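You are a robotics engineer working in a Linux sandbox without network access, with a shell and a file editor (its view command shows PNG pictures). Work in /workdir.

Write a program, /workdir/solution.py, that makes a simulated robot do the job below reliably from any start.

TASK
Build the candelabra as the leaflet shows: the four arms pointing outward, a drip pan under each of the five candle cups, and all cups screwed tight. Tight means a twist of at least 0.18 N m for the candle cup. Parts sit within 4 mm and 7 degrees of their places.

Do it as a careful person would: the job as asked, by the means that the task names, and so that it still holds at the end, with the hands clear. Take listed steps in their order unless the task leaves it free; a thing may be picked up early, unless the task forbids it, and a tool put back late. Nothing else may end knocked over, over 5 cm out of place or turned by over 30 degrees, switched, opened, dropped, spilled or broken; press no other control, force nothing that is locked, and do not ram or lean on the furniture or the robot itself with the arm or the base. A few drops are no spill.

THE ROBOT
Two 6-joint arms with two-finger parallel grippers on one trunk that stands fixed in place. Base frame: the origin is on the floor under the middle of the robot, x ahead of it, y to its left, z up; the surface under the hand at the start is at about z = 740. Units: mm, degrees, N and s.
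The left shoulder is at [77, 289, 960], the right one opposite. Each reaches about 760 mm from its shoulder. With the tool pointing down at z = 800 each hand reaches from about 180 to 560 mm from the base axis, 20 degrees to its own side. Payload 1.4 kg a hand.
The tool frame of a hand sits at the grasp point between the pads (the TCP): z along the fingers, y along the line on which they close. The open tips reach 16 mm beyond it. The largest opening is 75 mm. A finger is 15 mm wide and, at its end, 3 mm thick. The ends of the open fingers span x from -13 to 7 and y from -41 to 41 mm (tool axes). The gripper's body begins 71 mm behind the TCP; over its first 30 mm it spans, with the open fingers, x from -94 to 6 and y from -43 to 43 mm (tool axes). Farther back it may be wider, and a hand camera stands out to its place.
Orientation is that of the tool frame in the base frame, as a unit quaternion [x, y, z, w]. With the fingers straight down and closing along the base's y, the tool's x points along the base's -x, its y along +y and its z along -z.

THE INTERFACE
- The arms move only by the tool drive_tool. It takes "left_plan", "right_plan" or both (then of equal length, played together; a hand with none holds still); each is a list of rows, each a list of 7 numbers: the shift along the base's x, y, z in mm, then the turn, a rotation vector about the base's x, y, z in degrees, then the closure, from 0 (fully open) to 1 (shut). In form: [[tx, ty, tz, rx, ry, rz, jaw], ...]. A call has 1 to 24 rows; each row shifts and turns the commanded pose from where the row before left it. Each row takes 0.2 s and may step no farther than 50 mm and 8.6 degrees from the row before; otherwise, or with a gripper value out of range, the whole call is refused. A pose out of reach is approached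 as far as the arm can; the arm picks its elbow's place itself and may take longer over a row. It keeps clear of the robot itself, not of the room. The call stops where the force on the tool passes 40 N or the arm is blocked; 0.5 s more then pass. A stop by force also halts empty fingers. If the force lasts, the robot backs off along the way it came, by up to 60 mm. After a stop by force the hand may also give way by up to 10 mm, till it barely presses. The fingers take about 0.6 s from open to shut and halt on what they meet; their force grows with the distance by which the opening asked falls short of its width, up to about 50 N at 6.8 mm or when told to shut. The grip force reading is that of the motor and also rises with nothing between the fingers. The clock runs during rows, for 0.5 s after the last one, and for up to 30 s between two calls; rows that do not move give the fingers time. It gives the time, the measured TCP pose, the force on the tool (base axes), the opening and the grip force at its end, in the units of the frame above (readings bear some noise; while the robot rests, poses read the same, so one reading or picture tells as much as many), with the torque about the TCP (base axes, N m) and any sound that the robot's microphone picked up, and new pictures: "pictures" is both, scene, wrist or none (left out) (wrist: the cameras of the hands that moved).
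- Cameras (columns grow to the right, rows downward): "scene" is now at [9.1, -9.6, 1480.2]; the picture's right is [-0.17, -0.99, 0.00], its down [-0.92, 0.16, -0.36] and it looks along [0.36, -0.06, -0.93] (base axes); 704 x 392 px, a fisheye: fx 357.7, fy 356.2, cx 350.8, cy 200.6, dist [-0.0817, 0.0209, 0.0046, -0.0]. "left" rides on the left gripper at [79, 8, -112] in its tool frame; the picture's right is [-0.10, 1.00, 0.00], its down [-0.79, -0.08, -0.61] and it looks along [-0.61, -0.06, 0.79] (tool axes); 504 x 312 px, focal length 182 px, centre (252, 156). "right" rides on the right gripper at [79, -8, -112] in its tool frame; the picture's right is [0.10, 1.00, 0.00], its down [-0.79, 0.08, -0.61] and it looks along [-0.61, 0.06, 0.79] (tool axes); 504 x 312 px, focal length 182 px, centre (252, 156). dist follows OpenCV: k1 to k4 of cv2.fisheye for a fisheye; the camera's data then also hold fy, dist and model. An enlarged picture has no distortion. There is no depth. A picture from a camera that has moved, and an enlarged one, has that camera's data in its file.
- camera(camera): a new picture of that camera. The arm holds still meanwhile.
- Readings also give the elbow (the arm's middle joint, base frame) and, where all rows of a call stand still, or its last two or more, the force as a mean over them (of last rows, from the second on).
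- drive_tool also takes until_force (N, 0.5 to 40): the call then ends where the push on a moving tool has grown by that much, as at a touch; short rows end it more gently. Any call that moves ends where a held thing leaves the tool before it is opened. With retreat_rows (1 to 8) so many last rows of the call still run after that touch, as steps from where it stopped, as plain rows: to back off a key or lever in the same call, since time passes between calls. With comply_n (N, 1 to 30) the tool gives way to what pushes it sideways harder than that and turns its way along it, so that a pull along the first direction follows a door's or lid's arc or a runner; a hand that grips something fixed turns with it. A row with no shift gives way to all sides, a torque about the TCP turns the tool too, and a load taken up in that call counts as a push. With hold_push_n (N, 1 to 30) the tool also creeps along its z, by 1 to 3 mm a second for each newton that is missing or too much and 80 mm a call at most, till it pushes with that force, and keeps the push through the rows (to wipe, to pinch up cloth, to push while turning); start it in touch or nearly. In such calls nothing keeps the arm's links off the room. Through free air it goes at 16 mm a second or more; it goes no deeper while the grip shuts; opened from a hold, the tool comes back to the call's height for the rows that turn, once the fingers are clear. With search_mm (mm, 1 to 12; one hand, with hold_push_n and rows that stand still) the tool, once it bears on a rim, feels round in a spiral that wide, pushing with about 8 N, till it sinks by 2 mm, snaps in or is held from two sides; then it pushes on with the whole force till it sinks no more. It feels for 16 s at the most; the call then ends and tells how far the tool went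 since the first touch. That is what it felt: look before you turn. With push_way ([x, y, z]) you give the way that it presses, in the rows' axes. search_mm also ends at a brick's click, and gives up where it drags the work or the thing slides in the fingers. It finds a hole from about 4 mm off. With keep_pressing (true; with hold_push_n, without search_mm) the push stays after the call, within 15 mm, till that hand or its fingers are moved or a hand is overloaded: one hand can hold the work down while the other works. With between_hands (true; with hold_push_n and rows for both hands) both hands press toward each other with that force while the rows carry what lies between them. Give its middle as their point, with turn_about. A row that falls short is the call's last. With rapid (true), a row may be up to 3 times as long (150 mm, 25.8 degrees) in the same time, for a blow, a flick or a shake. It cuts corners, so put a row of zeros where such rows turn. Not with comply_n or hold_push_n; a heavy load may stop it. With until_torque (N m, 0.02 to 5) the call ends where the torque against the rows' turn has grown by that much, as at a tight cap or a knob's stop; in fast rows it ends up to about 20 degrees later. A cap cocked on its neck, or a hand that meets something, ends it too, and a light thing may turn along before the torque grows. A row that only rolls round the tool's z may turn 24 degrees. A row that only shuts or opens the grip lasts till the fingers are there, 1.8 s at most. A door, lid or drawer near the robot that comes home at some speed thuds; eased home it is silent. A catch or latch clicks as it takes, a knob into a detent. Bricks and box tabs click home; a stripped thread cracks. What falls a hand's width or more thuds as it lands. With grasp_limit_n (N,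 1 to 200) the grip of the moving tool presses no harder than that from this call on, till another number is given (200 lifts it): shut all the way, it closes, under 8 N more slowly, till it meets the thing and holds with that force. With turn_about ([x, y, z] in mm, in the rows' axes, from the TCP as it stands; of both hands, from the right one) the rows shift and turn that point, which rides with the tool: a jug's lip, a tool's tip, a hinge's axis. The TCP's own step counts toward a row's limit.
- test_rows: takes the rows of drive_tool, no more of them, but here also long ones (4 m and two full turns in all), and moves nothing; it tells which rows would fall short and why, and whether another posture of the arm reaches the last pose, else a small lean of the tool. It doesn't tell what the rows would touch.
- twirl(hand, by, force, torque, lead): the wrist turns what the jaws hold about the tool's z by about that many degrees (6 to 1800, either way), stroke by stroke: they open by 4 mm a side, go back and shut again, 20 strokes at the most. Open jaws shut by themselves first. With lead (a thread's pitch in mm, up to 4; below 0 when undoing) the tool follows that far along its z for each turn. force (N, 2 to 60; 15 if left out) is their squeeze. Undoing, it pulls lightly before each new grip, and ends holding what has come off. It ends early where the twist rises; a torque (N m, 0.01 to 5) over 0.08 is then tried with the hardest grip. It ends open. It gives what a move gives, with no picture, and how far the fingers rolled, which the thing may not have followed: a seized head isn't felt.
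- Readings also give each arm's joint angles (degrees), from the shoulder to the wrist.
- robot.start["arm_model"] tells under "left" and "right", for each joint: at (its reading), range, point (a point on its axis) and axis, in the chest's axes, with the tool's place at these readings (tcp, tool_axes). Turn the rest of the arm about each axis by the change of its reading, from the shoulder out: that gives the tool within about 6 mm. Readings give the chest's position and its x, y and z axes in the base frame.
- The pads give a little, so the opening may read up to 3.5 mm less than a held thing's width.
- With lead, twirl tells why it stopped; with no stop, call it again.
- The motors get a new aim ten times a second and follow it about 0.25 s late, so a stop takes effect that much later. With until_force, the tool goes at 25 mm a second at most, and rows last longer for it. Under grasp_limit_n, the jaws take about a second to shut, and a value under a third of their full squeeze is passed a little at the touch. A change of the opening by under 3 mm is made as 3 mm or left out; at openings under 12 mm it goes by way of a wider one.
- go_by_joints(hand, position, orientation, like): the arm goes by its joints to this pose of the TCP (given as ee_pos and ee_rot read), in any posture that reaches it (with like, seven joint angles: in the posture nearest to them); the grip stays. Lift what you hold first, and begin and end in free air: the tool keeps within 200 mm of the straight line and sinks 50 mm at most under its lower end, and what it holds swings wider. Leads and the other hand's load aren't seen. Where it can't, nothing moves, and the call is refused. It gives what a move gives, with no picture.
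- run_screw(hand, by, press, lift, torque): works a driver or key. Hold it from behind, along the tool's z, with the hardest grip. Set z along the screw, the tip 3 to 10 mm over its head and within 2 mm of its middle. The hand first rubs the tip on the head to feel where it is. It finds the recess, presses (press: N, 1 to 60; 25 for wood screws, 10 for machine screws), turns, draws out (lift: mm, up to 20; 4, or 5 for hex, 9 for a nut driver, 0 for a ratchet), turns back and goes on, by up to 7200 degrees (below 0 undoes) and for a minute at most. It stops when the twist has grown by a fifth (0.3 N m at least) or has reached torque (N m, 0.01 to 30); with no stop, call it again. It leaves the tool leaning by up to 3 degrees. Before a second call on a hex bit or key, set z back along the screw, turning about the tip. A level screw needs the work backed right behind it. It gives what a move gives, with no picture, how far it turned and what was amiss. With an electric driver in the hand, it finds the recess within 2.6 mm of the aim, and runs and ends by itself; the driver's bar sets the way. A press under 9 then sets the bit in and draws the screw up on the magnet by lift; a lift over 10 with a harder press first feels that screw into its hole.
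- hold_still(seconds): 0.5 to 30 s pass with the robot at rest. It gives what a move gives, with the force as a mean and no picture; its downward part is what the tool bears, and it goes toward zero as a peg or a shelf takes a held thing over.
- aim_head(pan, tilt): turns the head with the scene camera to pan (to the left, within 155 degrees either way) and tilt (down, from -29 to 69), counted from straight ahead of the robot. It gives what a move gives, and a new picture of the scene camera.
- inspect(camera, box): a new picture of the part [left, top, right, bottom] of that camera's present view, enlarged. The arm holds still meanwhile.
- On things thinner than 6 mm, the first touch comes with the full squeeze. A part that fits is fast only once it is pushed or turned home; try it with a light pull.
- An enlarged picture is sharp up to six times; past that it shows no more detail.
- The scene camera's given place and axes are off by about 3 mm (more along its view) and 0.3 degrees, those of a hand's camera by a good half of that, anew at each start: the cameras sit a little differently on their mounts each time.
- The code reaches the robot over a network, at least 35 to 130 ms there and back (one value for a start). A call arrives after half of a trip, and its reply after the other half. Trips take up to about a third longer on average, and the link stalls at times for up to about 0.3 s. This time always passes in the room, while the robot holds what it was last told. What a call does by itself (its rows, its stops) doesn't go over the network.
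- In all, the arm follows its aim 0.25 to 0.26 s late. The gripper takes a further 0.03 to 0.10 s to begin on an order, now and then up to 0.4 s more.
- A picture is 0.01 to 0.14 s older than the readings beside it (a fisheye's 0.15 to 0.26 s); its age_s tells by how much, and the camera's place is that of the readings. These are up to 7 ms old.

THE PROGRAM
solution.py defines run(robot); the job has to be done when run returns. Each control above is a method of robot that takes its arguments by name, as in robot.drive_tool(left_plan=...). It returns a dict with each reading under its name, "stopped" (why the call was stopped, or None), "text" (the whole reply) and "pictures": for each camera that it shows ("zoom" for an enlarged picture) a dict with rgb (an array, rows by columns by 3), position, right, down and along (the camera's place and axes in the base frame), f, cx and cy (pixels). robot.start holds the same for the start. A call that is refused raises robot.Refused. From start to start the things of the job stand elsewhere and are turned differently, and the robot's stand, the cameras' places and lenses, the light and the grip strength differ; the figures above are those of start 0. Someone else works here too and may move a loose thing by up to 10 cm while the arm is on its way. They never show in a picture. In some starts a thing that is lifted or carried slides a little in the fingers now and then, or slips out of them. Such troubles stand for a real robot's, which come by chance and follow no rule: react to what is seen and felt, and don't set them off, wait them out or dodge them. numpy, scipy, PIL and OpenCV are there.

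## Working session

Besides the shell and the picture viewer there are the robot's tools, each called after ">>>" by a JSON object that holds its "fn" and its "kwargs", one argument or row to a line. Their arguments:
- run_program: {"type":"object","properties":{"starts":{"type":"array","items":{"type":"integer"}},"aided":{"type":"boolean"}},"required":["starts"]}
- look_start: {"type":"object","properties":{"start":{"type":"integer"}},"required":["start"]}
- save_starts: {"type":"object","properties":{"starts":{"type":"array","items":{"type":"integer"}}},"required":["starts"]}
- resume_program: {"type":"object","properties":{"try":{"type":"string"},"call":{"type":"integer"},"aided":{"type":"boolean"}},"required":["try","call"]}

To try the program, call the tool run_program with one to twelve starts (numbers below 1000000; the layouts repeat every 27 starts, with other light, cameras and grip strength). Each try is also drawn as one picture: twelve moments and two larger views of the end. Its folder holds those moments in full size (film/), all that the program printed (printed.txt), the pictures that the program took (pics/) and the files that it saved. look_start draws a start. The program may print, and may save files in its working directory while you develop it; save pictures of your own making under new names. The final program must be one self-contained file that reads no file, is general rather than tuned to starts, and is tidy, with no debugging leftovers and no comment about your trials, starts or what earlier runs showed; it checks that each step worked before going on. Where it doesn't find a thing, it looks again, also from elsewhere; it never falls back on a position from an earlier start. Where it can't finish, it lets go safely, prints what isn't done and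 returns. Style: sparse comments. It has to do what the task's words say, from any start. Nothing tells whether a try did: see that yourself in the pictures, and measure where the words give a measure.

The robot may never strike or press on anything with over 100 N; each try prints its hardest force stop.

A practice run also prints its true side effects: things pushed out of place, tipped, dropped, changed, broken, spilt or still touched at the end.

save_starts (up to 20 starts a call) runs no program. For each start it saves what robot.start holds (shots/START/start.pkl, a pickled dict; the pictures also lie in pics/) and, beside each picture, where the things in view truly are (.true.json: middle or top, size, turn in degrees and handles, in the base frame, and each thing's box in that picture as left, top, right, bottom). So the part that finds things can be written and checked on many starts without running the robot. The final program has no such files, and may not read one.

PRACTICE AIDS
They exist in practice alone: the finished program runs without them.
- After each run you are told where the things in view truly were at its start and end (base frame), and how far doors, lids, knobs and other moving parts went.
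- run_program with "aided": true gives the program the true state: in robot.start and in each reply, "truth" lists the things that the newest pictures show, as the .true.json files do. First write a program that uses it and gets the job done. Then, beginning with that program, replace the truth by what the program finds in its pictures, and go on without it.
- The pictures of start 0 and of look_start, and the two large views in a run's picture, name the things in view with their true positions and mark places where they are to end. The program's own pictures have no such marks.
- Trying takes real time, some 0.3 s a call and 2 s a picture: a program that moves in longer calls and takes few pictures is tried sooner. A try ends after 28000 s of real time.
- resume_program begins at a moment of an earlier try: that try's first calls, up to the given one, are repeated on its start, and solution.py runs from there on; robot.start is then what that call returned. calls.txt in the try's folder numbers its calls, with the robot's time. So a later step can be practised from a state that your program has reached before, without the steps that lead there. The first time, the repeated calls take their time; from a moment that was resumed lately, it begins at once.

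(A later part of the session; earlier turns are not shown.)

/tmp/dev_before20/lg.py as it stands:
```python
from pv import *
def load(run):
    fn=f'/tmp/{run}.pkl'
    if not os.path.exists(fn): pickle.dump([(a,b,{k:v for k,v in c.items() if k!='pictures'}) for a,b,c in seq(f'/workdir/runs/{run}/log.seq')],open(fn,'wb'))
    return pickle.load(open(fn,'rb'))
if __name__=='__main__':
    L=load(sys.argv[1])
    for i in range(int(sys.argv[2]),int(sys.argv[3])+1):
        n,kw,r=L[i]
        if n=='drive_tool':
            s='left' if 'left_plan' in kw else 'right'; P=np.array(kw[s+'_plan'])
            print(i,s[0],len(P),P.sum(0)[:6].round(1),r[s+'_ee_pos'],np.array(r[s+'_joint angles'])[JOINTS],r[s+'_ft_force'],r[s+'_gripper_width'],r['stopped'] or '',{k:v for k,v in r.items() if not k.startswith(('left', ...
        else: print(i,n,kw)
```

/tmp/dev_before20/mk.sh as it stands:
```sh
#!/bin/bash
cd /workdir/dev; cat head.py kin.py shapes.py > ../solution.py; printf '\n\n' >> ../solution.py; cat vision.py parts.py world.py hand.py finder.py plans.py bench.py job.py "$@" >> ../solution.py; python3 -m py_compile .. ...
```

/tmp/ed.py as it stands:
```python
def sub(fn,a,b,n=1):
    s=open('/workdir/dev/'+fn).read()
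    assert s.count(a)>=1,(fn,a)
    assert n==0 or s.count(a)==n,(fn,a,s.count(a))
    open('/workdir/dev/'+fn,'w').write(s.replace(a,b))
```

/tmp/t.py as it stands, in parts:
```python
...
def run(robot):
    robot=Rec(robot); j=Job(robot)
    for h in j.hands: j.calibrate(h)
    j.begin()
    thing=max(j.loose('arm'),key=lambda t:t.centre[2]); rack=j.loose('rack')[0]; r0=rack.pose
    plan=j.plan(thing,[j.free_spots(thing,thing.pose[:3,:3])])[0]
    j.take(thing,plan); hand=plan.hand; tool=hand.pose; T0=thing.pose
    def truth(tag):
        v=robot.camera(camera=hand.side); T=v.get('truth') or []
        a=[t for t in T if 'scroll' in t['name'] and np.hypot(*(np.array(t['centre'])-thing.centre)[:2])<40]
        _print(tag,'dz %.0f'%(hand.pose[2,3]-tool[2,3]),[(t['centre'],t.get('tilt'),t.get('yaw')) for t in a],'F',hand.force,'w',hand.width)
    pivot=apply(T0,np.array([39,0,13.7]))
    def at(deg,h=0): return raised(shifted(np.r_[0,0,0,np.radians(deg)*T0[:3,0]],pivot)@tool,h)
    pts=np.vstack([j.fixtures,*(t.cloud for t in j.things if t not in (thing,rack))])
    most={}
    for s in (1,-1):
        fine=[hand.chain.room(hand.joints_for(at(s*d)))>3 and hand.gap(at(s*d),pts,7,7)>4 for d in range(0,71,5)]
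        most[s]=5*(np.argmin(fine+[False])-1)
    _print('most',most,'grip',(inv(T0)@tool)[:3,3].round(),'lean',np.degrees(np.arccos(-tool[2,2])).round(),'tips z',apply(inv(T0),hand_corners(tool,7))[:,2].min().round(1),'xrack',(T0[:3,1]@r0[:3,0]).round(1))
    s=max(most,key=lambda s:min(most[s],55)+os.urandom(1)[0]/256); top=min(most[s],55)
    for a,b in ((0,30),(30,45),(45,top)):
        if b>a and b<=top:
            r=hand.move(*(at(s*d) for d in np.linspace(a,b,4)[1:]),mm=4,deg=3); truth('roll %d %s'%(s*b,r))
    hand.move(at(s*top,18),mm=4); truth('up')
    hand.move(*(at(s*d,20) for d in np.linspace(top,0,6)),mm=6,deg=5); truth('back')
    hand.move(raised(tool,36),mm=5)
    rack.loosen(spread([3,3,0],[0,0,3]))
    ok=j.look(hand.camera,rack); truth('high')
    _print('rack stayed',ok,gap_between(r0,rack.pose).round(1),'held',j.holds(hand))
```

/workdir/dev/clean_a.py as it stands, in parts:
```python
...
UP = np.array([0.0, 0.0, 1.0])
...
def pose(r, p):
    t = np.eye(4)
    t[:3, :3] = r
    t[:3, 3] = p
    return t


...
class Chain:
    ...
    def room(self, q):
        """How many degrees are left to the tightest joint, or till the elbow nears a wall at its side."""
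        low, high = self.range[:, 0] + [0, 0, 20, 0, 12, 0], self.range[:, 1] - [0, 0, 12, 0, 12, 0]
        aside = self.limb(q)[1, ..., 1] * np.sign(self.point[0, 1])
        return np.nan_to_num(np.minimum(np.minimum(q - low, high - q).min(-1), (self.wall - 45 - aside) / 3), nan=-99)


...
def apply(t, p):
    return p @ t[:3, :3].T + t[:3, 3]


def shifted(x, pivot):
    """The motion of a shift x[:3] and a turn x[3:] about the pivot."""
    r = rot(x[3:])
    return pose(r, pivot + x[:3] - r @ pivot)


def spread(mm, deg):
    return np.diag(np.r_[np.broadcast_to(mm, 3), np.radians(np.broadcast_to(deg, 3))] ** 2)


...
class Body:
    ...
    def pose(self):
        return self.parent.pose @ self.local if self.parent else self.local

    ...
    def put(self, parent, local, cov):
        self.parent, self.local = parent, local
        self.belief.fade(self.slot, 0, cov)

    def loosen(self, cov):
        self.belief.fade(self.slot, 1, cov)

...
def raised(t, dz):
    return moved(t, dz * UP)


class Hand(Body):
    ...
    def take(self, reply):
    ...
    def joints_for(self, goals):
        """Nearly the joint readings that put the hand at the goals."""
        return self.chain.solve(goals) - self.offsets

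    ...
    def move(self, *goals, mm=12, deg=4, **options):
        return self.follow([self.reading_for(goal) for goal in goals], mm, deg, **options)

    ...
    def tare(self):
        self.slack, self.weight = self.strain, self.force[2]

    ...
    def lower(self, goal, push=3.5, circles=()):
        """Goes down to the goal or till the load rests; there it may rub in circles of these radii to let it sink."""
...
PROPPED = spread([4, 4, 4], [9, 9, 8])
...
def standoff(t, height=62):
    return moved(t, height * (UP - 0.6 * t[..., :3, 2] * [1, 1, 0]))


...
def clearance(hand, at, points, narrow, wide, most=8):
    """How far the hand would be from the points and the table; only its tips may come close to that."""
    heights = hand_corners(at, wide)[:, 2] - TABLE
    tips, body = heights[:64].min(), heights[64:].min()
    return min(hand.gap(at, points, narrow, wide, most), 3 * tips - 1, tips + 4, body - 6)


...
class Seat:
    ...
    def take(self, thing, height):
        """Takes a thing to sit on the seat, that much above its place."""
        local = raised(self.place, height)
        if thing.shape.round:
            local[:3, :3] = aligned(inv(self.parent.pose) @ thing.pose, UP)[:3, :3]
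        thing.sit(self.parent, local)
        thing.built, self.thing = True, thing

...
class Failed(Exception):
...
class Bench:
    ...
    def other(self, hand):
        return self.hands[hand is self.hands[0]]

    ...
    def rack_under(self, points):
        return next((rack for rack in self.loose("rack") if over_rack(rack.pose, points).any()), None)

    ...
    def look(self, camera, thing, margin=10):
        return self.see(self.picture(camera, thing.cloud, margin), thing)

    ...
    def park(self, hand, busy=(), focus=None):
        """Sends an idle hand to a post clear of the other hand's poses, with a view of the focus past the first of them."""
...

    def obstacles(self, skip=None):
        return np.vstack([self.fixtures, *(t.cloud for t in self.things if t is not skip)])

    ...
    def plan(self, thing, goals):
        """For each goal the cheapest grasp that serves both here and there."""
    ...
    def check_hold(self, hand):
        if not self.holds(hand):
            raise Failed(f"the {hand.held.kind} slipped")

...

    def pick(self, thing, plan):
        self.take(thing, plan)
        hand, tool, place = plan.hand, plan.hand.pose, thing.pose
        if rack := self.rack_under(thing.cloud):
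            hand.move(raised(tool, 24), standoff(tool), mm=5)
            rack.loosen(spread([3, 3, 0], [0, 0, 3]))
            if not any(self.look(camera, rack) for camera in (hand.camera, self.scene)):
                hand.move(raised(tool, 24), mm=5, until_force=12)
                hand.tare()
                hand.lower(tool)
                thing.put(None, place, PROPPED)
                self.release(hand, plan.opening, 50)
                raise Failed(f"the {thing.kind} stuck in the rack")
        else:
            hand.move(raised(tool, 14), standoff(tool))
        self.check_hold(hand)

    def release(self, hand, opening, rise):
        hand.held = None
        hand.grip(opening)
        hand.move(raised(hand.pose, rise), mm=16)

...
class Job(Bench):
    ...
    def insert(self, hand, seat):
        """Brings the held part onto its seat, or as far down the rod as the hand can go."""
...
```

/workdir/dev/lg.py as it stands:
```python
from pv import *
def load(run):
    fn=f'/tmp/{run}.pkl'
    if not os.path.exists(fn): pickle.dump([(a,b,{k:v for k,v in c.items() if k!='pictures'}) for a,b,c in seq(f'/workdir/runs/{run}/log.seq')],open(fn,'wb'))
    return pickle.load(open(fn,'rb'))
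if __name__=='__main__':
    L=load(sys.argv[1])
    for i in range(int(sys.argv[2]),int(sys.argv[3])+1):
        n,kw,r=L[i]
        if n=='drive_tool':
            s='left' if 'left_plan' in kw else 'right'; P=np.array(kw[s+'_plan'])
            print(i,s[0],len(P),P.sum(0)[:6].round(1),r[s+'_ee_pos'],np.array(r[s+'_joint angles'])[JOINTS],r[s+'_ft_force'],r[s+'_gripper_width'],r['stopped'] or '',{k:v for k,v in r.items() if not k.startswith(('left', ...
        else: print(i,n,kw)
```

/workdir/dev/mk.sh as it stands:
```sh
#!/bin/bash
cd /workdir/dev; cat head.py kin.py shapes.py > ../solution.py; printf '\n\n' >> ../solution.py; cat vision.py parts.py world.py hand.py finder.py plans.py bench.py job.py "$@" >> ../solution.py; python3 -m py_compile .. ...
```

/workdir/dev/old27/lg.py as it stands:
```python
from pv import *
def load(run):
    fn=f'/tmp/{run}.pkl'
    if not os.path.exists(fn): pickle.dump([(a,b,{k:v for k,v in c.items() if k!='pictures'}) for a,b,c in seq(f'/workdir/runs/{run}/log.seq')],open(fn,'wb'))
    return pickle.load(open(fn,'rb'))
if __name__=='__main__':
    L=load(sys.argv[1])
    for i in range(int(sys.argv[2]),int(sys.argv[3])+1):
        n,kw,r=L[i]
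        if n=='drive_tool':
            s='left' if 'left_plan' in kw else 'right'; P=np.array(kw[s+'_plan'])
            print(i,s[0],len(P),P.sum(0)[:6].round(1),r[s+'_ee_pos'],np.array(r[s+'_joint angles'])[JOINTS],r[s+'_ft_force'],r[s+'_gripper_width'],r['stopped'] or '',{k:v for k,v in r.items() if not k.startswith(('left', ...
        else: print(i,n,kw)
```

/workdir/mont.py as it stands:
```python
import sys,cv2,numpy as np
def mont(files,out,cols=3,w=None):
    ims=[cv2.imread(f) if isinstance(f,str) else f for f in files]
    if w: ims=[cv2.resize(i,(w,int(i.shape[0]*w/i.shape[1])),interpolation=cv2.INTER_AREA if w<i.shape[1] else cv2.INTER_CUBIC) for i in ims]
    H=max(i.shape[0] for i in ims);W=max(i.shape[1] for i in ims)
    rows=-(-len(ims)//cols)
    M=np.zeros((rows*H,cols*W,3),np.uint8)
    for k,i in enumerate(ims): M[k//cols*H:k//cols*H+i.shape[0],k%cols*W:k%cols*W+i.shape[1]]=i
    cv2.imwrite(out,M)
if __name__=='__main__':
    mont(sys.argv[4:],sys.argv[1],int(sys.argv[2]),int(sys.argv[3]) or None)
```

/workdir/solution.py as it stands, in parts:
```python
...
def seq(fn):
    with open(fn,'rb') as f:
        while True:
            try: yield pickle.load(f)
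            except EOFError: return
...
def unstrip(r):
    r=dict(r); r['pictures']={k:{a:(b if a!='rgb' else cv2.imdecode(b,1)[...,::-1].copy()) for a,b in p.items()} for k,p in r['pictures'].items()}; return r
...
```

>>> {"fn": "run_program", "kwargs": {
  "starts": [24,12,39],
  "aided": true
}}

```text
start 24: the program ran to its end; ended at 51 s after 50 calls; force stops 0; side effects: cb arm1 is still touched; picture: runs/036_start24/film.png
truly, at the start (base frame, mm): candelabra foot middle [468.0, 17.0, 830.0], turned -93.0 degrees; chased stem middle [585.0, 207.0, 762.0], turned 91.0 degrees; blue bead middle [661.0, 282.0, 749.0], turned -59.0 degrees; arm hub middle [403.0, 451.0, 753.0], turned -89.0 degrees; flanged neck middle [648.0, 201.0, 758.0], turned -114.0 degrees; scrolled arm middle [354.0, 101.0, 766.0], turned 88.0 degrees; drip pan middle [437.0, -109.0, 746.0], turned -60.0 degrees; scrolled arm middle [385.0, 265.0, 773.0], turned -173.0 degrees; drip pan middle [516.0, -194.0, 746.0], turned 27.0 degrees; scrolled arm middle [596.0, 67.0, 766.0], turned 77.0 degrees; drip pan middle [414.0, -260.0, 746.0], turned -13.0 degrees; scrolled arm middle [328.0, 192.0, 766.0], turned 93.0 degrees; drip pan middle [575.0, -58.0, 746.0], turned -14.0 degrees; drip pan middle [348.0, -71.0, 746.0], turned 94.0 degrees; candle cup middle [373.0, -406.0, 756.0], turned -135.0 degrees; candle cup middle [525.0, -281.0, 756.0], turned -66.0 degrees
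truly, at the end (base frame, mm): candelabra foot middle [468.0, 17.0, 830.0], turned -93.0 degrees; chased stem middle [585.0, 207.0, 762.0], turned 91.0 degrees; blue bead middle [661.0, 282.0, 749.0], turned -59.0 degrees; arm hub middle [403.0, 451.0, 753.0], turned -89.0 degrees; flanged neck middle [648.0, 201.0, 758.0], turned -114.0 degrees; scrolled arm middle [354.0, 101.0, 766.0], turned 88.0 degrees; drip pan middle [437.0, -109.0, 746.0], turned -60.0 degrees; scrolled arm middle [383.0, 264.0, 806.0], turned -173.0 degrees; drip pan middle [516.0, -194.0, 746.0], turned 27.0 degrees; scrolled arm middle [596.0, 67.0, 766.0], turned 77.0 degrees; drip pan middle [414.0, -260.0, 746.0], turned -13.0 degrees; scrolled arm middle [328.0, 192.0, 766.0], turned 93.0 degrees; drip pan middle [575.0, -58.0, 746.0], turned -14.0 degrees; drip pan middle [348.0, -71.0, 746.0], turned 94.0 degrees; candle cup middle [373.0, -406.0, 756.0], turned -135.0 degrees; candle cup middle [525.0, -281.0, 756.0], turned -66.0 degrees
most {1: np.int64(70), -1: np.int64(65)} grip [26. -0. 33.] lean 20.0 tips z 16.0 xrack -1.0
roll 30 False dz -2 [([384.0, 273.0, 771.0], 29, -173.0)] F [-2.5  0.9  0.3] w 6.2
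roll 45 False dz -5 [([385.0, 274.0, 770.0], 45, -173.0)] F [-1.   1.   1.8] w 6.2
roll 55 False dz -8 [([386.0, 274.0, 768.0], 55, -173.0)] F [-1.5 -0.9  1.6] w 6.2
up dz 4 [([382.0, 276.0, 780.0], 53, -173.0)] F [ 0.9  0.2 -2.5] w 6.2
back dz 24 [([385.0, 264.0, 796.0], 1, -174.0)] F [ 0.4  1.1 -3.2] w 6.2
high dz 34 [([383.0, 264.0, 806.0], 0, -173.0)] F [ 0.1 -0.2 -2.9] w 6.2
rack stayed False [0.3 0.1] held True

start 12: the program ran to its end; ended at 47 s after 51 calls; force stops 0; side effects: cb arm2 is still touched; picture: runs/036_start12/film.png
truly, at the start (base frame, mm): candelabra foot middle [480.0, 201.0, 830.0], turned -58.0 degrees; chased stem middle [292.0, 115.0, 762.0], turned -112.0 degrees; blue bead middle [526.0, 83.0, 749.0], turned 3.0 degrees; arm hub middle [307.0, 548.0, 753.0], turned -36.0 degrees; scrolled arm middle [404.0, 600.0, 766.0], turned -62.0 degrees; drip pan middle [486.0, -70.0, 746.0], turned -58.0 degrees; scrolled arm middle [357.0, 207.0, 766.0], turned -96.0 degrees; drip pan middle [351.0, 307.0, 746.0], turned 32.0 degrees; scrolled arm middle [332.0, 436.0, 773.0], turned -178.0 degrees; drip pan middle [558.0, -233.0, 746.0], turned 57.0 degrees; scrolled arm middle [497.0, 535.0, 766.0], turned -13.0 degrees; drip pan middle [395.0, 8.0, 746.0], turned 87.0 degrees; drip pan middle [269.0, -74.0, 746.0], turned 57.0 degrees; candle cup middle [462.0, 2.0, 756.0], turned -97.0 degrees; candle cup middle [335.0, -48.0, 756.0], turned 178.0 degrees; candle cup middle [369.0, -177.0, 756.0], turned -96.0 degrees
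truly, at the end (base frame, mm): candelabra foot middle [480.0, 201.0, 830.0], turned -58.0 degrees; chased stem middle [292.0, 115.0, 762.0], turned -112.0 degrees; blue bead middle [526.0, 83.0, 749.0], turned 3.0 degrees; arm hub middle [307.0, 548.0, 753.0], turned -36.0 degrees; flanged neck middle [522.0, 415.0, 758.0], turned -148.0 degrees; scrolled arm middle [404.0, 600.0, 766.0], turned -62.0 degrees; drip pan middle [486.0, -70.0, 746.0], turned -58.0 degrees; scrolled arm middle [357.0, 207.0, 766.0], turned -96.0 degrees; drip pan middle [351.0, 307.0, 746.0], turned 32.0 degrees; scrolled arm middle [332.0, 433.0, 806.0], turned -179.0 degrees; drip pan middle [558.0, -233.0, 746.0], turned 57.0 degrees; scrolled arm middle [497.0, 535.0, 766.0], turned -13.0 degrees; drip pan middle [395.0, 8.0, 746.0], turned 87.0 degrees; drip pan middle [269.0, -74.0, 746.0], turned 57.0 degrees; candle cup middle [462.0, 2.0, 756.0], turned -97.0 degrees; candle cup middle [335.0, -48.0, 756.0], turned 178.0 degrees
most {1: np.int64(50), -1: np.int64(65)} grip [25.  1. 33.] lean 20.0 tips z 16.4 xrack -1.0
roll -30 False dz -3 [([333.0, 428.0, 772.0], 29, -178.0)] F [-2.6  0.3  1.2] w 6.2
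roll -45 False dz -7 [([334.0, 428.0, 770.0], 44, -179.0)] F [-1.1  0.1  1.1] w 6.2
roll -55 False dz -10 [([333.0, 426.0, 768.0], 54, -179.0)] F [-0.2  0.6 -0.1] w 6.2
up dz 7 [([332.0, 426.0, 784.0], 54, 180.0)] F [ 0.4  0.2 -4. ] w 6.2
back dz 26 [([330.0, 434.0, 799.0], 1, -178.0)] F [-1.9 -1.2 -2.9] w 6.2
high dz 34 [([332.0, 433.0, 806.0], 2, -179.0)] F [ 0.5  0.4 -2.8] w 6.2
rack stayed False [3.2 0.1] held True

start 39: the program ran to its end; ended at 48 s after 49 calls; force stops 0; side effects: cb arm2 is still touched; picture: runs/036_start39/film.png
truly, at the start (base frame, mm): candelabra foot middle [480.0, 201.0, 830.0], turned -58.0 degrees; chased stem middle [292.0, 115.0, 762.0], turned -112.0 degrees; blue bead middle [526.0, 83.0, 749.0], turned 3.0 degrees; arm hub middle [307.0, 548.0, 753.0], turned -36.0 degrees; flanged neck middle [522.0, 415.0, 758.0], turned -148.0 degrees; scrolled arm middle [404.0, 600.0, 766.0], turned -62.0 degrees; drip pan middle [486.0, -70.0, 746.0], turned -58.0 degrees; scrolled arm middle [357.0, 207.0, 766.0], turned -96.0 degrees; drip pan middle [351.0, 307.0, 746.0], turned 32.0 degrees; scrolled arm middle [332.0, 436.0, 773.0], turned -178.0 degrees; drip pan middle [558.0, -233.0, 746.0], turned 57.0 degrees; scrolled arm middle [497.0, 535.0, 766.0], turned -13.0 degrees; drip pan middle [395.0, 8.0, 746.0], turned 87.0 degrees; drip pan middle [269.0, -74.0, 746.0], turned 57.0 degrees; candle cup middle [462.0, 2.0, 756.0], turned -97.0 degrees; candle cup middle [335.0, -48.0, 756.0], turned 178.0 degrees
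truly, at the end (base frame, mm): candelabra foot middle [480.0, 201.0, 830.0], turned -58.0 degrees; chased stem middle [292.0, 115.0, 762.0], turned -112.0 degrees; blue bead middle [526.0, 83.0, 749.0], turned 3.0 degrees; arm hub middle [307.0, 548.0, 753.0], turned -36.0 degrees; flanged neck middle [522.0, 415.0, 758.0], turned -148.0 degrees; scrolled arm middle [404.0, 600.0, 766.0], turned -62.0 degrees; drip pan middle [486.0, -70.0, 746.0], turned -58.0 degrees; scrolled arm middle [357.0, 207.0, 766.0], turned -96.0 degrees; drip pan middle [351.0, 307.0, 746.0], turned 32.0 degrees; scrolled arm middle [332.0, 434.0, 807.0], turned -178.0 degrees; drip pan middle [558.0, -233.0, 746.0], turned 57.0 degrees; scrolled arm middle [497.0, 535.0, 766.0], turned -13.0 degrees; drip pan middle [395.0, 8.0, 746.0], turned 87.0 degrees; drip pan middle [269.0, -74.0, 746.0], turned 57.0 degrees; candle cup middle [462.0, 2.0, 756.0], turned -97.0 degrees; candle cup middle [335.0, -48.0, 756.0], turned 178.0 degrees
most {1: np.int64(50), -1: np.int64(65)} grip [25.  0. 33.] lean 20.0 tips z 16.3 xrack -1.0
roll -30 False dz -3 [([333.0, 429.0, 771.0], 29, -178.0)] F [-0.8 -1.4  4.2] w 6.2
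roll -45 False dz -6 [([334.0, 428.0, 770.0], 45, -178.0)] F [-1.9  0.4  2.7] w 6.2
roll -55 False dz -8 [([334.0, 427.0, 768.0], 55, -178.0)] F [-0.4  1.1  2. ] w 6.2
up dz 4 [([331.0, 425.0, 780.0], 54, -179.0)] F [ 1.1 -0.4 -2.9] w 6.2
back dz 23 [([330.0, 435.0, 796.0], 1, -178.0)] F [-1.5 -0.7 -1.9] w 6.2
high dz 34 [([332.0, 434.0, 807.0], 0, -178.0)] F [-0.5  0.2 -2.8] w 6.2
rack stayed False [3.5 0. ] held True
```

```bash
cd /workdir/dev; cp /workdir/solution.py /tmp/test_build.py; cp clean_a.py ../solution.py; cat > /tmp/cams.py <<'EOF'
import sys; sys.path.insert(0,'/workdir/dev')
from lg import *
import subprocess
fs=[]
for run in sys.argv[2:]:
    k=0
    for e in seq(f'/workdir/runs/{run}/log.seq'):
        if e[0]=='camera':
            r=unstrip(e[2]); im=list(r['pictures'].values())[0]['rgb'][...,::-1]; fs.append(f'/tmp/c_{run}_{k:02d}.png'); cv2.imwrite(fs[-1],im); k+=1
subprocess.run(['python3','/workdir/mont.py','/tmp/m.png',sys.argv[1],'504',*fs])
EOF
python3 /tmp/cams.py 3 036_start24 036_start12
```

```text
(no output)
```

View /tmp/m.png

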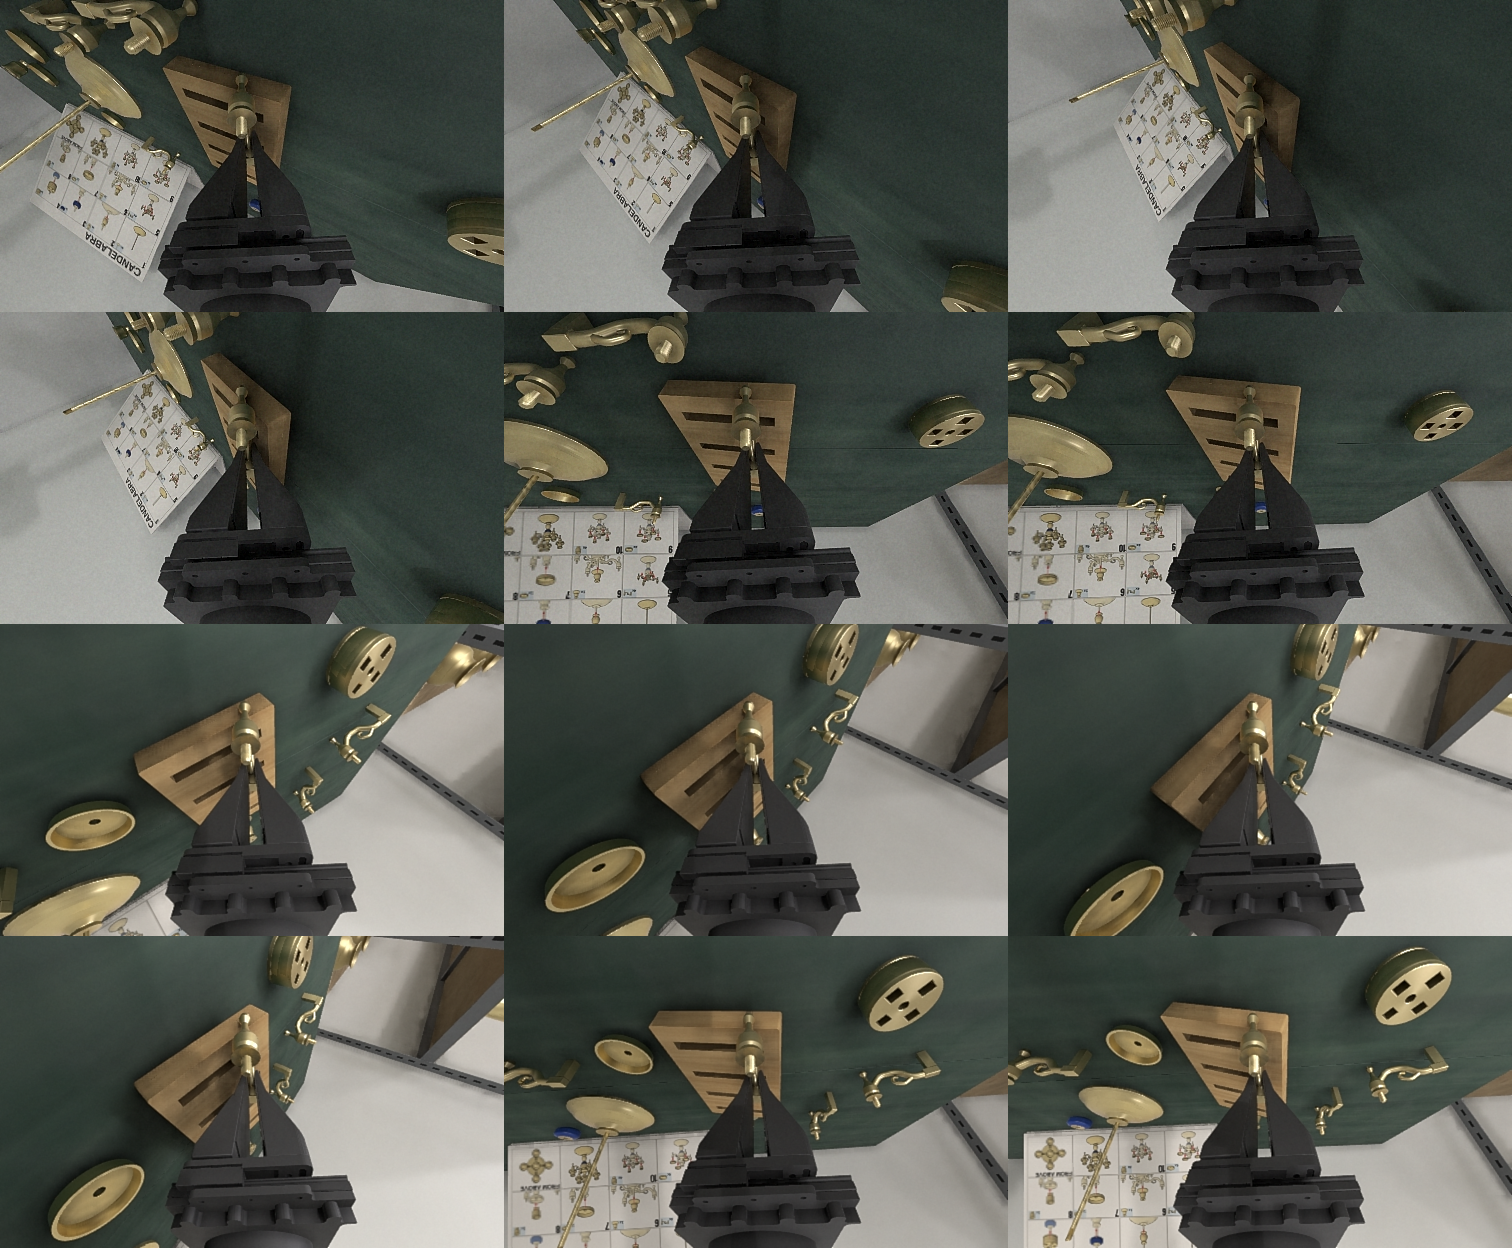

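```bash
cd /workdir/dev; sed -i 's/min(most\[s\],55)+os/min(most[s],65)+os/; s/top=min(most\[s\],55)/top=min(most[s],70)/; s/((0,30),(30,45),(45,top))/((0,45),(45,top))/' /tmp/t.py; ./mk.sh rec.py dj.py /tmp/t.py
```

```text
(no output)
```

>>> {"fn": "run_program", "kwargs": {
  "starts": [24,12,39,24],
  "aided": true
}}

```text
start 24: the program ran to its end; ended at 51 s after 49 calls; force stops 0; side effects: cb arm1 is still touched; picture: runs/037_start24/film.png
truly, at the start (base frame, mm): candelabra foot middle [468.0, 17.0, 830.0], turned -93.0 degrees; chased stem middle [585.0, 207.0, 762.0], turned 91.0 degrees; blue bead middle [661.0, 282.0, 749.0], turned -59.0 degrees; arm hub middle [403.0, 451.0, 753.0], turned -89.0 degrees; flanged neck middle [648.0, 201.0, 758.0], turned -114.0 degrees; scrolled arm middle [354.0, 101.0, 766.0], turned 88.0 degrees; drip pan middle [437.0, -109.0, 746.0], turned -60.0 degrees; scrolled arm middle [385.0, 265.0, 773.0], turned -173.0 degrees; drip pan middle [516.0, -194.0, 746.0], turned 27.0 degrees; scrolled arm middle [596.0, 67.0, 766.0], turned 77.0 degrees; drip pan middle [414.0, -260.0, 746.0], turned -13.0 degrees; scrolled arm middle [328.0, 192.0, 766.0], turned 93.0 degrees; drip pan middle [575.0, -58.0, 746.0], turned -14.0 degrees; drip pan middle [348.0, -71.0, 746.0], turned 94.0 degrees; candle cup middle [373.0, -406.0, 756.0], turned -135.0 degrees; candle cup middle [525.0, -281.0, 756.0], turned -66.0 degrees
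truly, at the end (base frame, mm): candelabra foot middle [468.0, 17.0, 830.0], turned -93.0 degrees; chased stem middle [585.0, 207.0, 762.0], turned 91.0 degrees; blue bead middle [661.0, 282.0, 749.0], turned -59.0 degrees; arm hub middle [403.0, 451.0, 753.0], turned -89.0 degrees; flanged neck middle [648.0, 201.0, 758.0], turned -114.0 degrees; scrolled arm middle [354.0, 101.0, 766.0], turned 88.0 degrees; drip pan middle [437.0, -109.0, 746.0], turned -60.0 degrees; scrolled arm middle [385.0, 265.0, 807.0], turned -173.0 degrees; drip pan middle [516.0, -194.0, 746.0], turned 27.0 degrees; scrolled arm middle [596.0, 67.0, 766.0], turned 77.0 degrees; drip pan middle [414.0, -260.0, 746.0], turned -13.0 degrees; scrolled arm middle [328.0, 192.0, 766.0], turned 93.0 degrees; drip pan middle [575.0, -58.0, 746.0], turned -14.0 degrees; drip pan middle [348.0, -71.0, 746.0], turned 94.0 degrees; candle cup middle [373.0, -406.0, 756.0], turned -135.0 degrees; candle cup middle [525.0, -281.0, 756.0], turned -66.0 degrees
most {1: np.int64(70), -1: np.int64(65)} grip [24. -0. 33.] lean 20.0 tips z 16.3 xrack -1.0
roll 45 False dz -6 [([385.0, 274.0, 770.0], 45, -173.0)] F [-1.2  0.2  1.3] w 6.2
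roll 70 False dz -12 [([386.0, 277.0, 767.0], 70, -173.0)] F [-0.6 -0.5  2.1] w 6.2
up dz 1 [([383.0, 277.0, 779.0], 69, -173.0)] F [1.  0.8 0.2] w 6.2
back dz 22 [([386.0, 265.0, 795.0], 1, -173.0)] F [-1.2  1.2 -1. ] w 6.2
high dz 35 [([385.0, 265.0, 807.0], 1, -173.0)] F [-0.6  0.3 -1.9] w 6.2
rack stayed True [2.6 2. ] held True

start 12: the program ran to its end; ended at 46 s after 49 calls; force stops 0; side effects: cb arm2 is still touched; picture: runs/037_start12/film.png
truly, at the start (base frame, mm): candelabra foot middle [480.0, 201.0, 830.0], turned -58.0 degrees; chased stem middle [292.0, 115.0, 762.0], turned -112.0 degrees; blue bead middle [526.0, 83.0, 749.0], turned 3.0 degrees; arm hub middle [307.0, 548.0, 753.0], turned -36.0 degrees; scrolled arm middle [404.0, 600.0, 766.0], turned -62.0 degrees; drip pan middle [486.0, -70.0, 746.0], turned -58.0 degrees; scrolled arm middle [357.0, 207.0, 766.0], turned -96.0 degrees; drip pan middle [351.0, 307.0, 746.0], turned 32.0 degrees; scrolled arm middle [332.0, 436.0, 773.0], turned -178.0 degrees; drip pan middle [558.0, -233.0, 746.0], turned 57.0 degrees; scrolled arm middle [497.0, 535.0, 766.0], turned -13.0 degrees; drip pan middle [395.0, 8.0, 746.0], turned 87.0 degrees; drip pan middle [269.0, -74.0, 746.0], turned 57.0 degrees; candle cup middle [462.0, 2.0, 756.0], turned -97.0 degrees; candle cup middle [335.0, -48.0, 756.0], turned 178.0 degrees; candle cup middle [369.0, -177.0, 756.0], turned -96.0 degrees
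truly, at the end (base frame, mm): candelabra foot middle [480.0, 201.0, 830.0], turned -58.0 degrees; chased stem middle [292.0, 115.0, 762.0], turned -112.0 degrees; blue bead middle [526.0, 83.0, 749.0], turned 3.0 degrees; arm hub middle [307.0, 548.0, 753.0], turned -36.0 degrees; flanged neck middle [522.0, 415.0, 758.0], turned -148.0 degrees; scrolled arm middle [404.0, 600.0, 766.0], turned -62.0 degrees; drip pan middle [486.0, -70.0, 746.0], turned -58.0 degrees; scrolled arm middle [357.0, 207.0, 766.0], turned -96.0 degrees; drip pan middle [351.0, 307.0, 746.0], turned 32.0 degrees; scrolled arm middle [333.0, 435.0, 808.0], turned -178.0 degrees; drip pan middle [558.0, -233.0, 746.0], turned 57.0 degrees; scrolled arm middle [497.0, 535.0, 766.0], turned -13.0 degrees; drip pan middle [395.0, 8.0, 746.0], turned 87.0 degrees; drip pan middle [269.0, -74.0, 746.0], turned 57.0 degrees; candle cup middle [462.0, 2.0, 756.0], turned -97.0 degrees; candle cup middle [335.0, -48.0, 756.0], turned 178.0 degrees
most {1: np.int64(50), -1: np.int64(65)} grip [26.  0. 32.] lean 25.0 tips z 15.7 xrack -1.0
roll -45 False dz -5 [([333.0, 427.0, 770.0], 43, -178.0)] F [-0.3  0.5  0.2] w 6.2
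roll -65 False dz -11 [([334.0, 428.0, 767.0], 64, -179.0)] F [0.5 0.  1.3] w 6.2
up dz 4 [([330.0, 427.0, 782.0], 64, -179.0)] F [ 1.  -0.1 -4. ] w 6.2
back dz 23 [([331.0, 435.0, 795.0], 1, -178.0)] F [-0.6 -1.6 -1.7] w 6.2
high dz 36 [([333.0, 435.0, 808.0], 1, -178.0)] F [ 0.6  0.3 -0.9] w 6.2
rack stayed True [7.3 4.6] held True

start 39: the program ran to its end; ended at 46 s after 47 calls; force stops 0; side effects: cb arm2 is still touched; picture: runs/037_start39/film.png
truly, at the start (base frame, mm): candelabra foot middle [480.0, 201.0, 830.0], turned -58.0 degrees; chased stem middle [292.0, 115.0, 762.0], turned -112.0 degrees; blue bead middle [526.0, 83.0, 749.0], turned 3.0 degrees; arm hub middle [307.0, 548.0, 753.0], turned -36.0 degrees; flanged neck middle [522.0, 415.0, 758.0], turned -148.0 degrees; scrolled arm middle [404.0, 600.0, 766.0], turned -62.0 degrees; drip pan middle [486.0, -70.0, 746.0], turned -58.0 degrees; scrolled arm middle [357.0, 207.0, 766.0], turned -96.0 degrees; drip pan middle [351.0, 307.0, 746.0], turned 32.0 degrees; scrolled arm middle [332.0, 436.0, 773.0], turned -178.0 degrees; drip pan middle [558.0, -233.0, 746.0], turned 57.0 degrees; scrolled arm middle [497.0, 535.0, 766.0], turned -13.0 degrees; drip pan middle [395.0, 8.0, 746.0], turned 87.0 degrees; drip pan middle [269.0, -74.0, 746.0], turned 57.0 degrees; candle cup middle [462.0, 2.0, 756.0], turned -97.0 degrees; candle cup middle [335.0, -48.0, 756.0], turned 178.0 degrees
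truly, at the end (base frame, mm): candelabra foot middle [480.0, 201.0, 830.0], turned -58.0 degrees; chased stem middle [292.0, 115.0, 762.0], turned -112.0 degrees; blue bead middle [526.0, 83.0, 749.0], turned 3.0 degrees; arm hub middle [307.0, 548.0, 753.0], turned -36.0 degrees; flanged neck middle [522.0, 415.0, 758.0], turned -148.0 degrees; scrolled arm middle [404.0, 600.0, 766.0], turned -62.0 degrees; drip pan middle [486.0, -70.0, 746.0], turned -58.0 degrees; scrolled arm middle [357.0, 207.0, 766.0], turned -96.0 degrees; drip pan middle [351.0, 307.0, 746.0], turned 32.0 degrees; scrolled arm middle [334.0, 434.0, 808.0], turned -179.0 degrees; drip pan middle [558.0, -233.0, 746.0], turned 57.0 degrees; scrolled arm middle [497.0, 535.0, 766.0], turned -13.0 degrees; drip pan middle [395.0, 8.0, 746.0], turned 87.0 degrees; drip pan middle [269.0, -74.0, 746.0], turned 57.0 degrees; candle cup middle [462.0, 2.0, 756.0], turned -97.0 degrees; candle cup middle [335.0, -48.0, 756.0], turned 178.0 degrees
most {1: np.int64(50), -1: np.int64(65)} grip [26. -0. 33.] lean 20.0 tips z 16.4 xrack -1.0
roll -45 False dz -6 [([334.0, 428.0, 770.0], 44, -179.0)] F [ 1.1 -0.4  0. ] w 6.2
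roll -65 False dz -12 [([334.0, 426.0, 767.0], 64, -179.0)] F [-0.8  0.1  0.6] w 6.2
up dz 5 [([333.0, 426.0, 783.0], 64, 180.0)] F [ 0.8  0.8 -4.2] w 6.2
back dz 23 [([330.0, 435.0, 795.0], 1, -178.0)] F [-1.6 -1.4 -1.5] w 6.2
high dz 36 [([334.0, 434.0, 808.0], 2, -179.0)] F [ 0.4 -0.1 -2.6] w 6.2
rack stayed True [6.3 3.5] held True
```

```bash
cd /workdir/dev; cp clean_a.py ../solution.py; mkdir -p old29; cp head.py kin.py shapes.py vision.py parts.py world.py hand.py finder.py plans.py bench.py job.py old29/; grep -n "rack" /workdir/runs/036_start*/dbg.txt /workdir/runs/037_start*/dbg.txt | grep " m " | cut -c1-200; python3 - <<'EOF'
exec(open('/tmp/ed.py').read())
sub('bench.py','''    def pick(self, thing, plan):
        self.take(thing, plan)
        hand, tool, place = plan.hand, plan.hand.pose, thing.pose
        if rack := self.rack_under(thing.cloud):
            hand.move(raised(tool, 24), standoff(tool), mm=5)
            rack.loosen(spread([3, 3, 0], [0, 0, 3]))
            if not any(self.look(camera, rack) for camera in (hand.camera, self.scene)):
                hand.move(raised(tool, 24), mm=5, until_force=12)
                hand.tare()
                hand.lower(tool)
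                thing.put(None, place, PROPPED)
                self.release(hand, plan.opening, 50)
                raise Failed(f"the {thing.kind} stuck in the rack")
        else:
            hand.move(raised(tool, 14), standoff(tool))
        self.check_hold(hand)
''','''    def unrack(self, hand, rack, tool):
        """Lifts the held thing off the rack; if that comes along, sets both down again."""
        hand.move(raised(tool, 24), standoff(tool), mm=5)
        rack.loosen(spread([3, 3, 0], [0, 0, 3]))
        if any(self.look(camera, rack) for camera in (hand.camera, self.scene)):
            return True
        hand.move(raised(tool, 24), mm=5, until_force=12)
        hand.tare()
        hand.lower(tool)
        return False

    def pry(self, hand, rack):
        """Rolls an arm that clamps the rack between peg and knob over its scroll, which levers it out."""
        def fine(t):
            return hand.chain.room(hand.joints_for(t)) > 3 and clearance(hand, t, points, hand.width, hand.width) > 1.5

        arm, points = hand.held.pose, self.obstacles(hand.held, rack)
        if hand.held.kind != "arm" or arm[2, 2] < 0.9 or abs(rack.pose[:3, 0] @ arm[:3, 0]) > 0.3 or not hand.gripping:
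            return False
        pivot, turns = apply(arm, 13.7 * UP), np.radians(np.arange(0, 71, 5))
        ways = ([shifted(np.r_[0, 0, 0, side * turn * arm[:3, 0]], pivot) @ hand.pose for turn in turns] for side in (1, -1))
        way = max((list(itertools.takewhile(fine, way)) for way in ways), key=len)
        self.park(self.other(hand), way)
        hand.move(*way, mm=4, deg=3)
        hand.move(*(raised(t, 19) for t in way[::-1]), mm=5, deg=5)
        return True

    def pick(self, thing, plan):
        self.take(thing, plan)
        hand, tool, place = plan.hand, plan.hand.pose, thing.pose
        if not (rack := self.rack_under(thing.cloud)):
            hand.move(raised(tool, 14), standoff(tool))
        elif not (self.unrack(hand, rack, tool) or self.pry(hand, rack) and self.unrack(hand, rack, tool)):
            thing.put(None, place, PROPPED)
            self.release(hand, plan.opening, 50)
            raise Failed(f"the {thing.kind} stuck in the rack")
        self.check_hold(hand)
''')
sub('bench.py','''    def obstacles(self, skip=None):
        return np.vstack([self.fixtures, *(t.cloud for t in self.things if t is not skip)])''','''    def obstacles(self, *skip):
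        return np.vstack([self.fixtures, *(t.cloud for t in self.things if t not in skip)])''')
EOF
grep -n "obstacles(" *.py | grep -v "^clean\|^old" | cut -c1-170; grep -n "def shifted" -A6 kin.py world.py vision.py; cat world.py | sed -n 1,144p
```

```text
/workdir/runs/036_start12/dbg.txt:8:     m 13 scene rack q0.88 n211 [ 0.32  0.39 -0.19] [-0.08  0.05  0.01] 
/workdir/runs/036_start12/dbg.txt:51:     m 31 left rack q0.93 n175 [ 0.57  1.5  -1.34] [ 0.28 -0.25  0.1 ] 
/workdir/runs/036_start12/dbg.txt:65:     m 49 left rack q0.33 n64 [2.11 0.56 3.49] [-0.7   1.05 -2.67] BAD
/workdir/runs/036_start24/dbg.txt:8:     m 13 scene rack q0.91 n209 [ 0.2   0.17 -0.06] [-0.02  0.01 -0.  ] 
/workdir/runs/036_start24/dbg.txt:51:     m 31 left rack q0.95 n174 [ 0.28 -0.15  0.27] [ 0.21 -0.24  0.04] 
/workdir/runs/036_start24/dbg.txt:65:     m 48 left rack q0.26 n48 [ 5.77 11.43  7.2 ] [ 0.72 -0.85  1.08] BAD
/workdir/runs/036_start39/dbg.txt:10:     m 13 scene rack q0.85 n205 [ 0.17  0.51 -0.29] [-0.18  0.05  0.  ] 
/workdir/runs/036_start39/dbg.txt:51:     m 31 left rack q0.92 n170 [ 0.75  1.15 -1.51] [ 0.45 -0.45 -0.29] 
/workdir/runs/036_start39/dbg.txt:63:     m 47 left rack q0.28 n51 [ 4.61 -1.92  2.63] [ 0.38 -0.91 -0.73] BAD
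/workdir/runs/037_start12/dbg.txt:8:     m 13 scene rack q0.88 n211 [ 0.31  0.38 -0.19] [-0.08  0.06  0.01] 
/workdir/runs/037_start12/dbg.txt:52:     m 32 left rack q0.93 n178 [ 0.04  0.89 -0.66] [ 0.43 -0.22 -0.18] 
/workdir/runs/037_start12/dbg.txt:64:     m 47 left rack q0.92 n200 [-3.33  5.07 -0.24] [ 0.4  -0.21 -4.61] 
/workdir/runs/037_start24/dbg.txt:8:     m 13 scene rack q0.91 n209 [ 0.2   0.17 -0.08] [-0.03  0.01 -0.01] 
/workdir/runs/037_start24/dbg.txt:51:     m 31 left rack q0.95 n172 [ 0.38  0.01 -0.06] [ 0.08 -0.16  0.16] 
/workdir/runs/037_start24/dbg.txt:65:     m 47 left rack q0.94 n189 [ 2.48 -1.48  0.45] [ 0.34 -0.26  2.16] 
/workdir/runs/037_start39/dbg.txt:11:     m 13 scene rack q0.86 n206 [ 0.09  0.72 -0.27] [-0.17  0.04  0.  ] 
/workdir/runs/037_start39/dbg.txt:51:     m 31 left rack q0.92 n171 [ 1.01  1.81 -2.04] [ 0.49 -0.36  0.1 ] 
/workdir/runs/037_start39/dbg.txt:62:     m 45 left rack q0.92 n182 [-2.58 -1.48  0.33] [ 0.44 -0.37 -3.59] 
bench.py:203:            points = np.vstack([self.obstacles(), other.bulk(other.pose)])
bench.py:226:    def obstacles(self, *skip):
bench.py:286:        route = self.route(hand, goal, self.obstacles(hand.held), opening)
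bench.py:296:        best, families, others = [Plan(np.inf)] * len(goals), grasps(thing), self.obstacles(thing)
bench.py:315:        end = cheapest(hand, ways, goal.costs, self.obstacles(hand.held), hand.grasped, True, spare=0.1)
bench.py:373:            if hand_gap(tool, self.obstacles(thing), plan.opening, plan.opening) < -0.5:
bench.py:409:        arm, points = hand.held.pose, self.obstacles(hand.held, rack)
d7.py:6:    if np.isfinite(e): print(h.side,round(cost,1),w,round(np.degrees(np.arccos(-tools[0][2,2]))),round(e,1),[round(clearance(a,j.obstacles(t),w+10,w+10),1) for a 
inj.py:13:                if h.chain.room(h.joints_for(e))>3 and clearance(e,s.obstacles(t),0,75)>6: break
job.py:118:        free = cKDTree(self.obstacles(thing)[:, :2]).query(grid[:, :2])[0] - radius
job.py:149:        cloud, tree, found = thing.cloud - thing.centre * [1, 1, 0], cKDTree(self.obstacles(thing)[:, :2]), []
job.py:166:        best, others, centre = Plan(np.inf), self.obstacles(thing), thing.centre
job.py:224:        spots, others = self.free_spots(thing, r), self.obstacles(thing)
job.py:333:        space = Space(hand, self.obstacles(thing))
job.py:430:        best, points = (-np.inf, None, None), self.obstacles(cup)
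mock.py:16:        pts=np.vstack([J.obstacles(h.held),J.other(h).bulk(J.other(h).pose)]); g=99; rm=99; stopped=None; w=h.width
mock2.py:28:        if cKDTree(j.obstacles(t)).query(t.cloud)[0].min()>3 and j.inside(t.centre)>25 and np.linalg.norm(t.cloud[:,:2]-j.site[:2],axis=1).min()>60 and not an
vision.py:8:def shifted(x, pivot):
vision.py-9-    """The motion of a shift x[:3] and a turn x[3:] about the pivot."""
vision.py-10-    r = rot(x[3:])
vision.py-11-    return pose(r, pivot + x[:3] - r @ pivot)
vision.py-12-
vision.py-13-
vision.py-14-def spread(mm, deg):


TABLE = 740.0


def lever(r, origin, pivot):
    """Takes a shift and turn given in the axes r about the origin to base axes about the pivot."""
    h = np.zeros((6, 6))
    h[:3, :3] = h[3:, 3:] = r
    h[:3, 3:] = np.cross(r.T, pivot - origin).T
    return h


class Belief:
    """One Gaussian over the errors in the poses of all hands, cameras and things."""

    def __init__(self):
        self.cov, self.bodies = np.zeros((0, 0)), []

    def add(self, body, cov):
        self.bodies.append(body)
        self.cov = block_diag(self.cov, cov)
        return slice(len(self.cov) - len(cov), len(self.cov))

    def fade(self, slot, keep, noise):
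        self.cov[slot] *= keep
        self.cov[:, slot] *= keep
        self.cov[slot, slot] += noise

    def update(self, h, info, evidence):
        """Takes in a measurement of h @ errors, given in information form."""
        gain = self.cov @ h.T @ np.linalg.inv(np.eye(6) + info @ h @ self.cov @ h.T)
        self.cov -= gain @ info @ h @ self.cov
        self.cov = (self.cov + self.cov.T) / 2
        change = gain @ evidence
        for body in self.bodies:
            body.correct(change[body.slot])


class Body:
    """Something with an uncertain pose relative to its parent, or to the base."""

    def __init__(self, belief, parent, local, cov, middle=(0, 0, 0)):
        self.belief, self.parent, self.local, self.middle = belief, parent, local, np.array(middle, float)
        self.slot = belief.add(self, cov)

    @property
    def pose(self):
        return self.parent.pose @ self.local if self.parent else self.local

    @property
    def centre(self):
        return apply(self.pose, self.middle)

    def put(self, parent, local, cov):
        self.parent, self.local = parent, local
        self.belief.fade(self.slot, 0, cov)

    def loosen(self, cov):
        self.belief.fade(self.slot, 1, cov)

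    def twist(self, pivot):
        h = self.parent.twist(pivot) if self.parent else np.zeros((6, len(self.belief.cov)))
        h[:, self.slot] += lever(self.parent.pose[:3, :3] if self.parent else np.eye(3), self.centre, pivot)
        return h

    def correct(self, x):
        self.local = shifted(x, apply(self.local, self.middle)) @ self.local


class Thing(Body):
    def __init__(self, belief, kind, local, cov):
        self.kind, self.shape, self.built = kind, SHAPES[kind], False
        super().__init__(belief, None, local, cov, self.shape.middle)

    @property
    def cloud(self):
        return apply(self.pose, self.shape.cloud)

    def hides(self, points, eye):
        back = inv(self.pose)
        return self.shape.hides(apply(back, points), apply(back, eye))

    def sit(self, parent, local):
        """Takes it to sit there on its parent, with the play that its kind has."""
        play = spread([0.2, 0.2, 0.4], [1.5, 1.5, 2.5]) if self.kind == "arm" else spread([0.35, 0.35, 0.5], [0.8, 0.8, 1.5])
        h = lever(local[:3, :3], apply(local, 12 * UP), apply(local, self.middle))
        self.put(parent, local, h @ play @ h.T)


class Camera(Body):
    def __init__(self, robot, belief, name, parent, local, cov):
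        super().__init__(belief, parent, local, cov)
        self.robot, self.name, self.lens = robot, name, robot.start["pictures"][name]
        self.size = np.array(self.lens["rgb"].shape[1::-1])
        self.frame = self.size[[0, 0]] if name == "scene" else self.size

    def pixels(self, p):
        x, lens = apply(inv(self.pose), p), self.lens
        if lens.get("model") != "fisheye":
            return x[:, :2] / np.maximum(x[:, 2:], 1) * lens["f"] + [lens["cx"], lens["cy"]]
        r = np.hypot(x[:, :1], x[:, 1:2]) + 1e-9
        a = np.arctan2(r, x[:, 2:])
        a = a * np.polyval([*lens["dist"][::-1], 1], a * a)
        return x[:, :2] / r * a * [lens["f"], lens["fy"]] + [lens["cx"], lens["cy"]]

    def enlarge(self, low, high):
        picture = self.robot.inspect(camera=self.name, box=np.round(np.r_[low, high]).astype(int).tolist())["pictures"]["zoom"]
        if self.name == "scene":
            self.parent.local = camera_pose(picture)
        return picture

    def view(self, points, margin):
        """An enlarged picture of the points with a margin in mm."""
        u = np.clip(self.pixels(points), 0, self.size)
        margin *= self.lens["f"] / np.linalg.norm(points.mean(0) - self.pose[:3, 3])
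        least = self.frame[1] / 12
        aspect = self.frame / self.frame[1]
        half = np.minimum(aspect * max(((np.ptp(u, axis=0) / 2 + margin) / aspect).max(), least), self.size / 2)
        middle = np.clip((u.min(0) + u.max(0)) / 2, half, self.size - half)
        picture = self.enlarge(middle - half, middle + half)
        return View(picture["rgb"], self, picture["f"], picture["cx"], picture["cy"])

    def panorama(self, points, zoom):
        """One large picture of the points, pieced together from enlarged ones."""
        u, tile, f = np.clip(self.pixels(points), 0, self.size), self.frame / zoom, self.lens["f"] * zoom * 0.95
        low = np.minimum(u.min(0), self.size - tile)
        high = np.maximum(u.max(0) - tile, low)
        corners = [np.linspace(a, b, int(np.ceil((b - a) / (0.9 * t))) + 1) for a, b, t in zip(low, high, tile)]
        tiles = [self.enlarge(c, c + tile) for c in map(np.array, itertools.product(*corners))]
        origins = [-np.array([t["cx"], t["cy"]]) * f / t["f"] for t in tiles]
        first = np.min(origins, 0)
        size = np.max([o + self.frame * f / t["f"] for o, t in zip(origins, tiles)], 0) - first
        canvas = np.zeros((int(size[1]), int(size[0]), 3), np.uint8)
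        for origin, t in zip(origins, tiles):
            k = f / t["f"]
            warp = np.c_[k * np.eye(2), origin - first + (k - 1) / 2]
            layer = cv2.warpAffine(np.maximum(t["rgb"], 1), warp, canvas.shape[1::-1], flags=cv2.INTER_NEAREST)
            old, new = canvas[::4, ::4].reshape(-1, 3), layer[::4, ::4].reshape(-1, 3)
            shared = (np.minimum(old, new).min(1) > 8) & (np.maximum(old, new).max(1) < 180)
            gain = old[shared].mean(0) / new[shared].mean(0) if shared.sum() > 50 else np.ones(3)
            evened = cv2.transform(t["rgb"], np.diag(gain))
            cv2.warpAffine(evened, warp, canvas.shape[1::-1], canvas, borderMode=cv2.BORDER_TRANSPARENT)
        return View(canvas, self, f, *-first)
```

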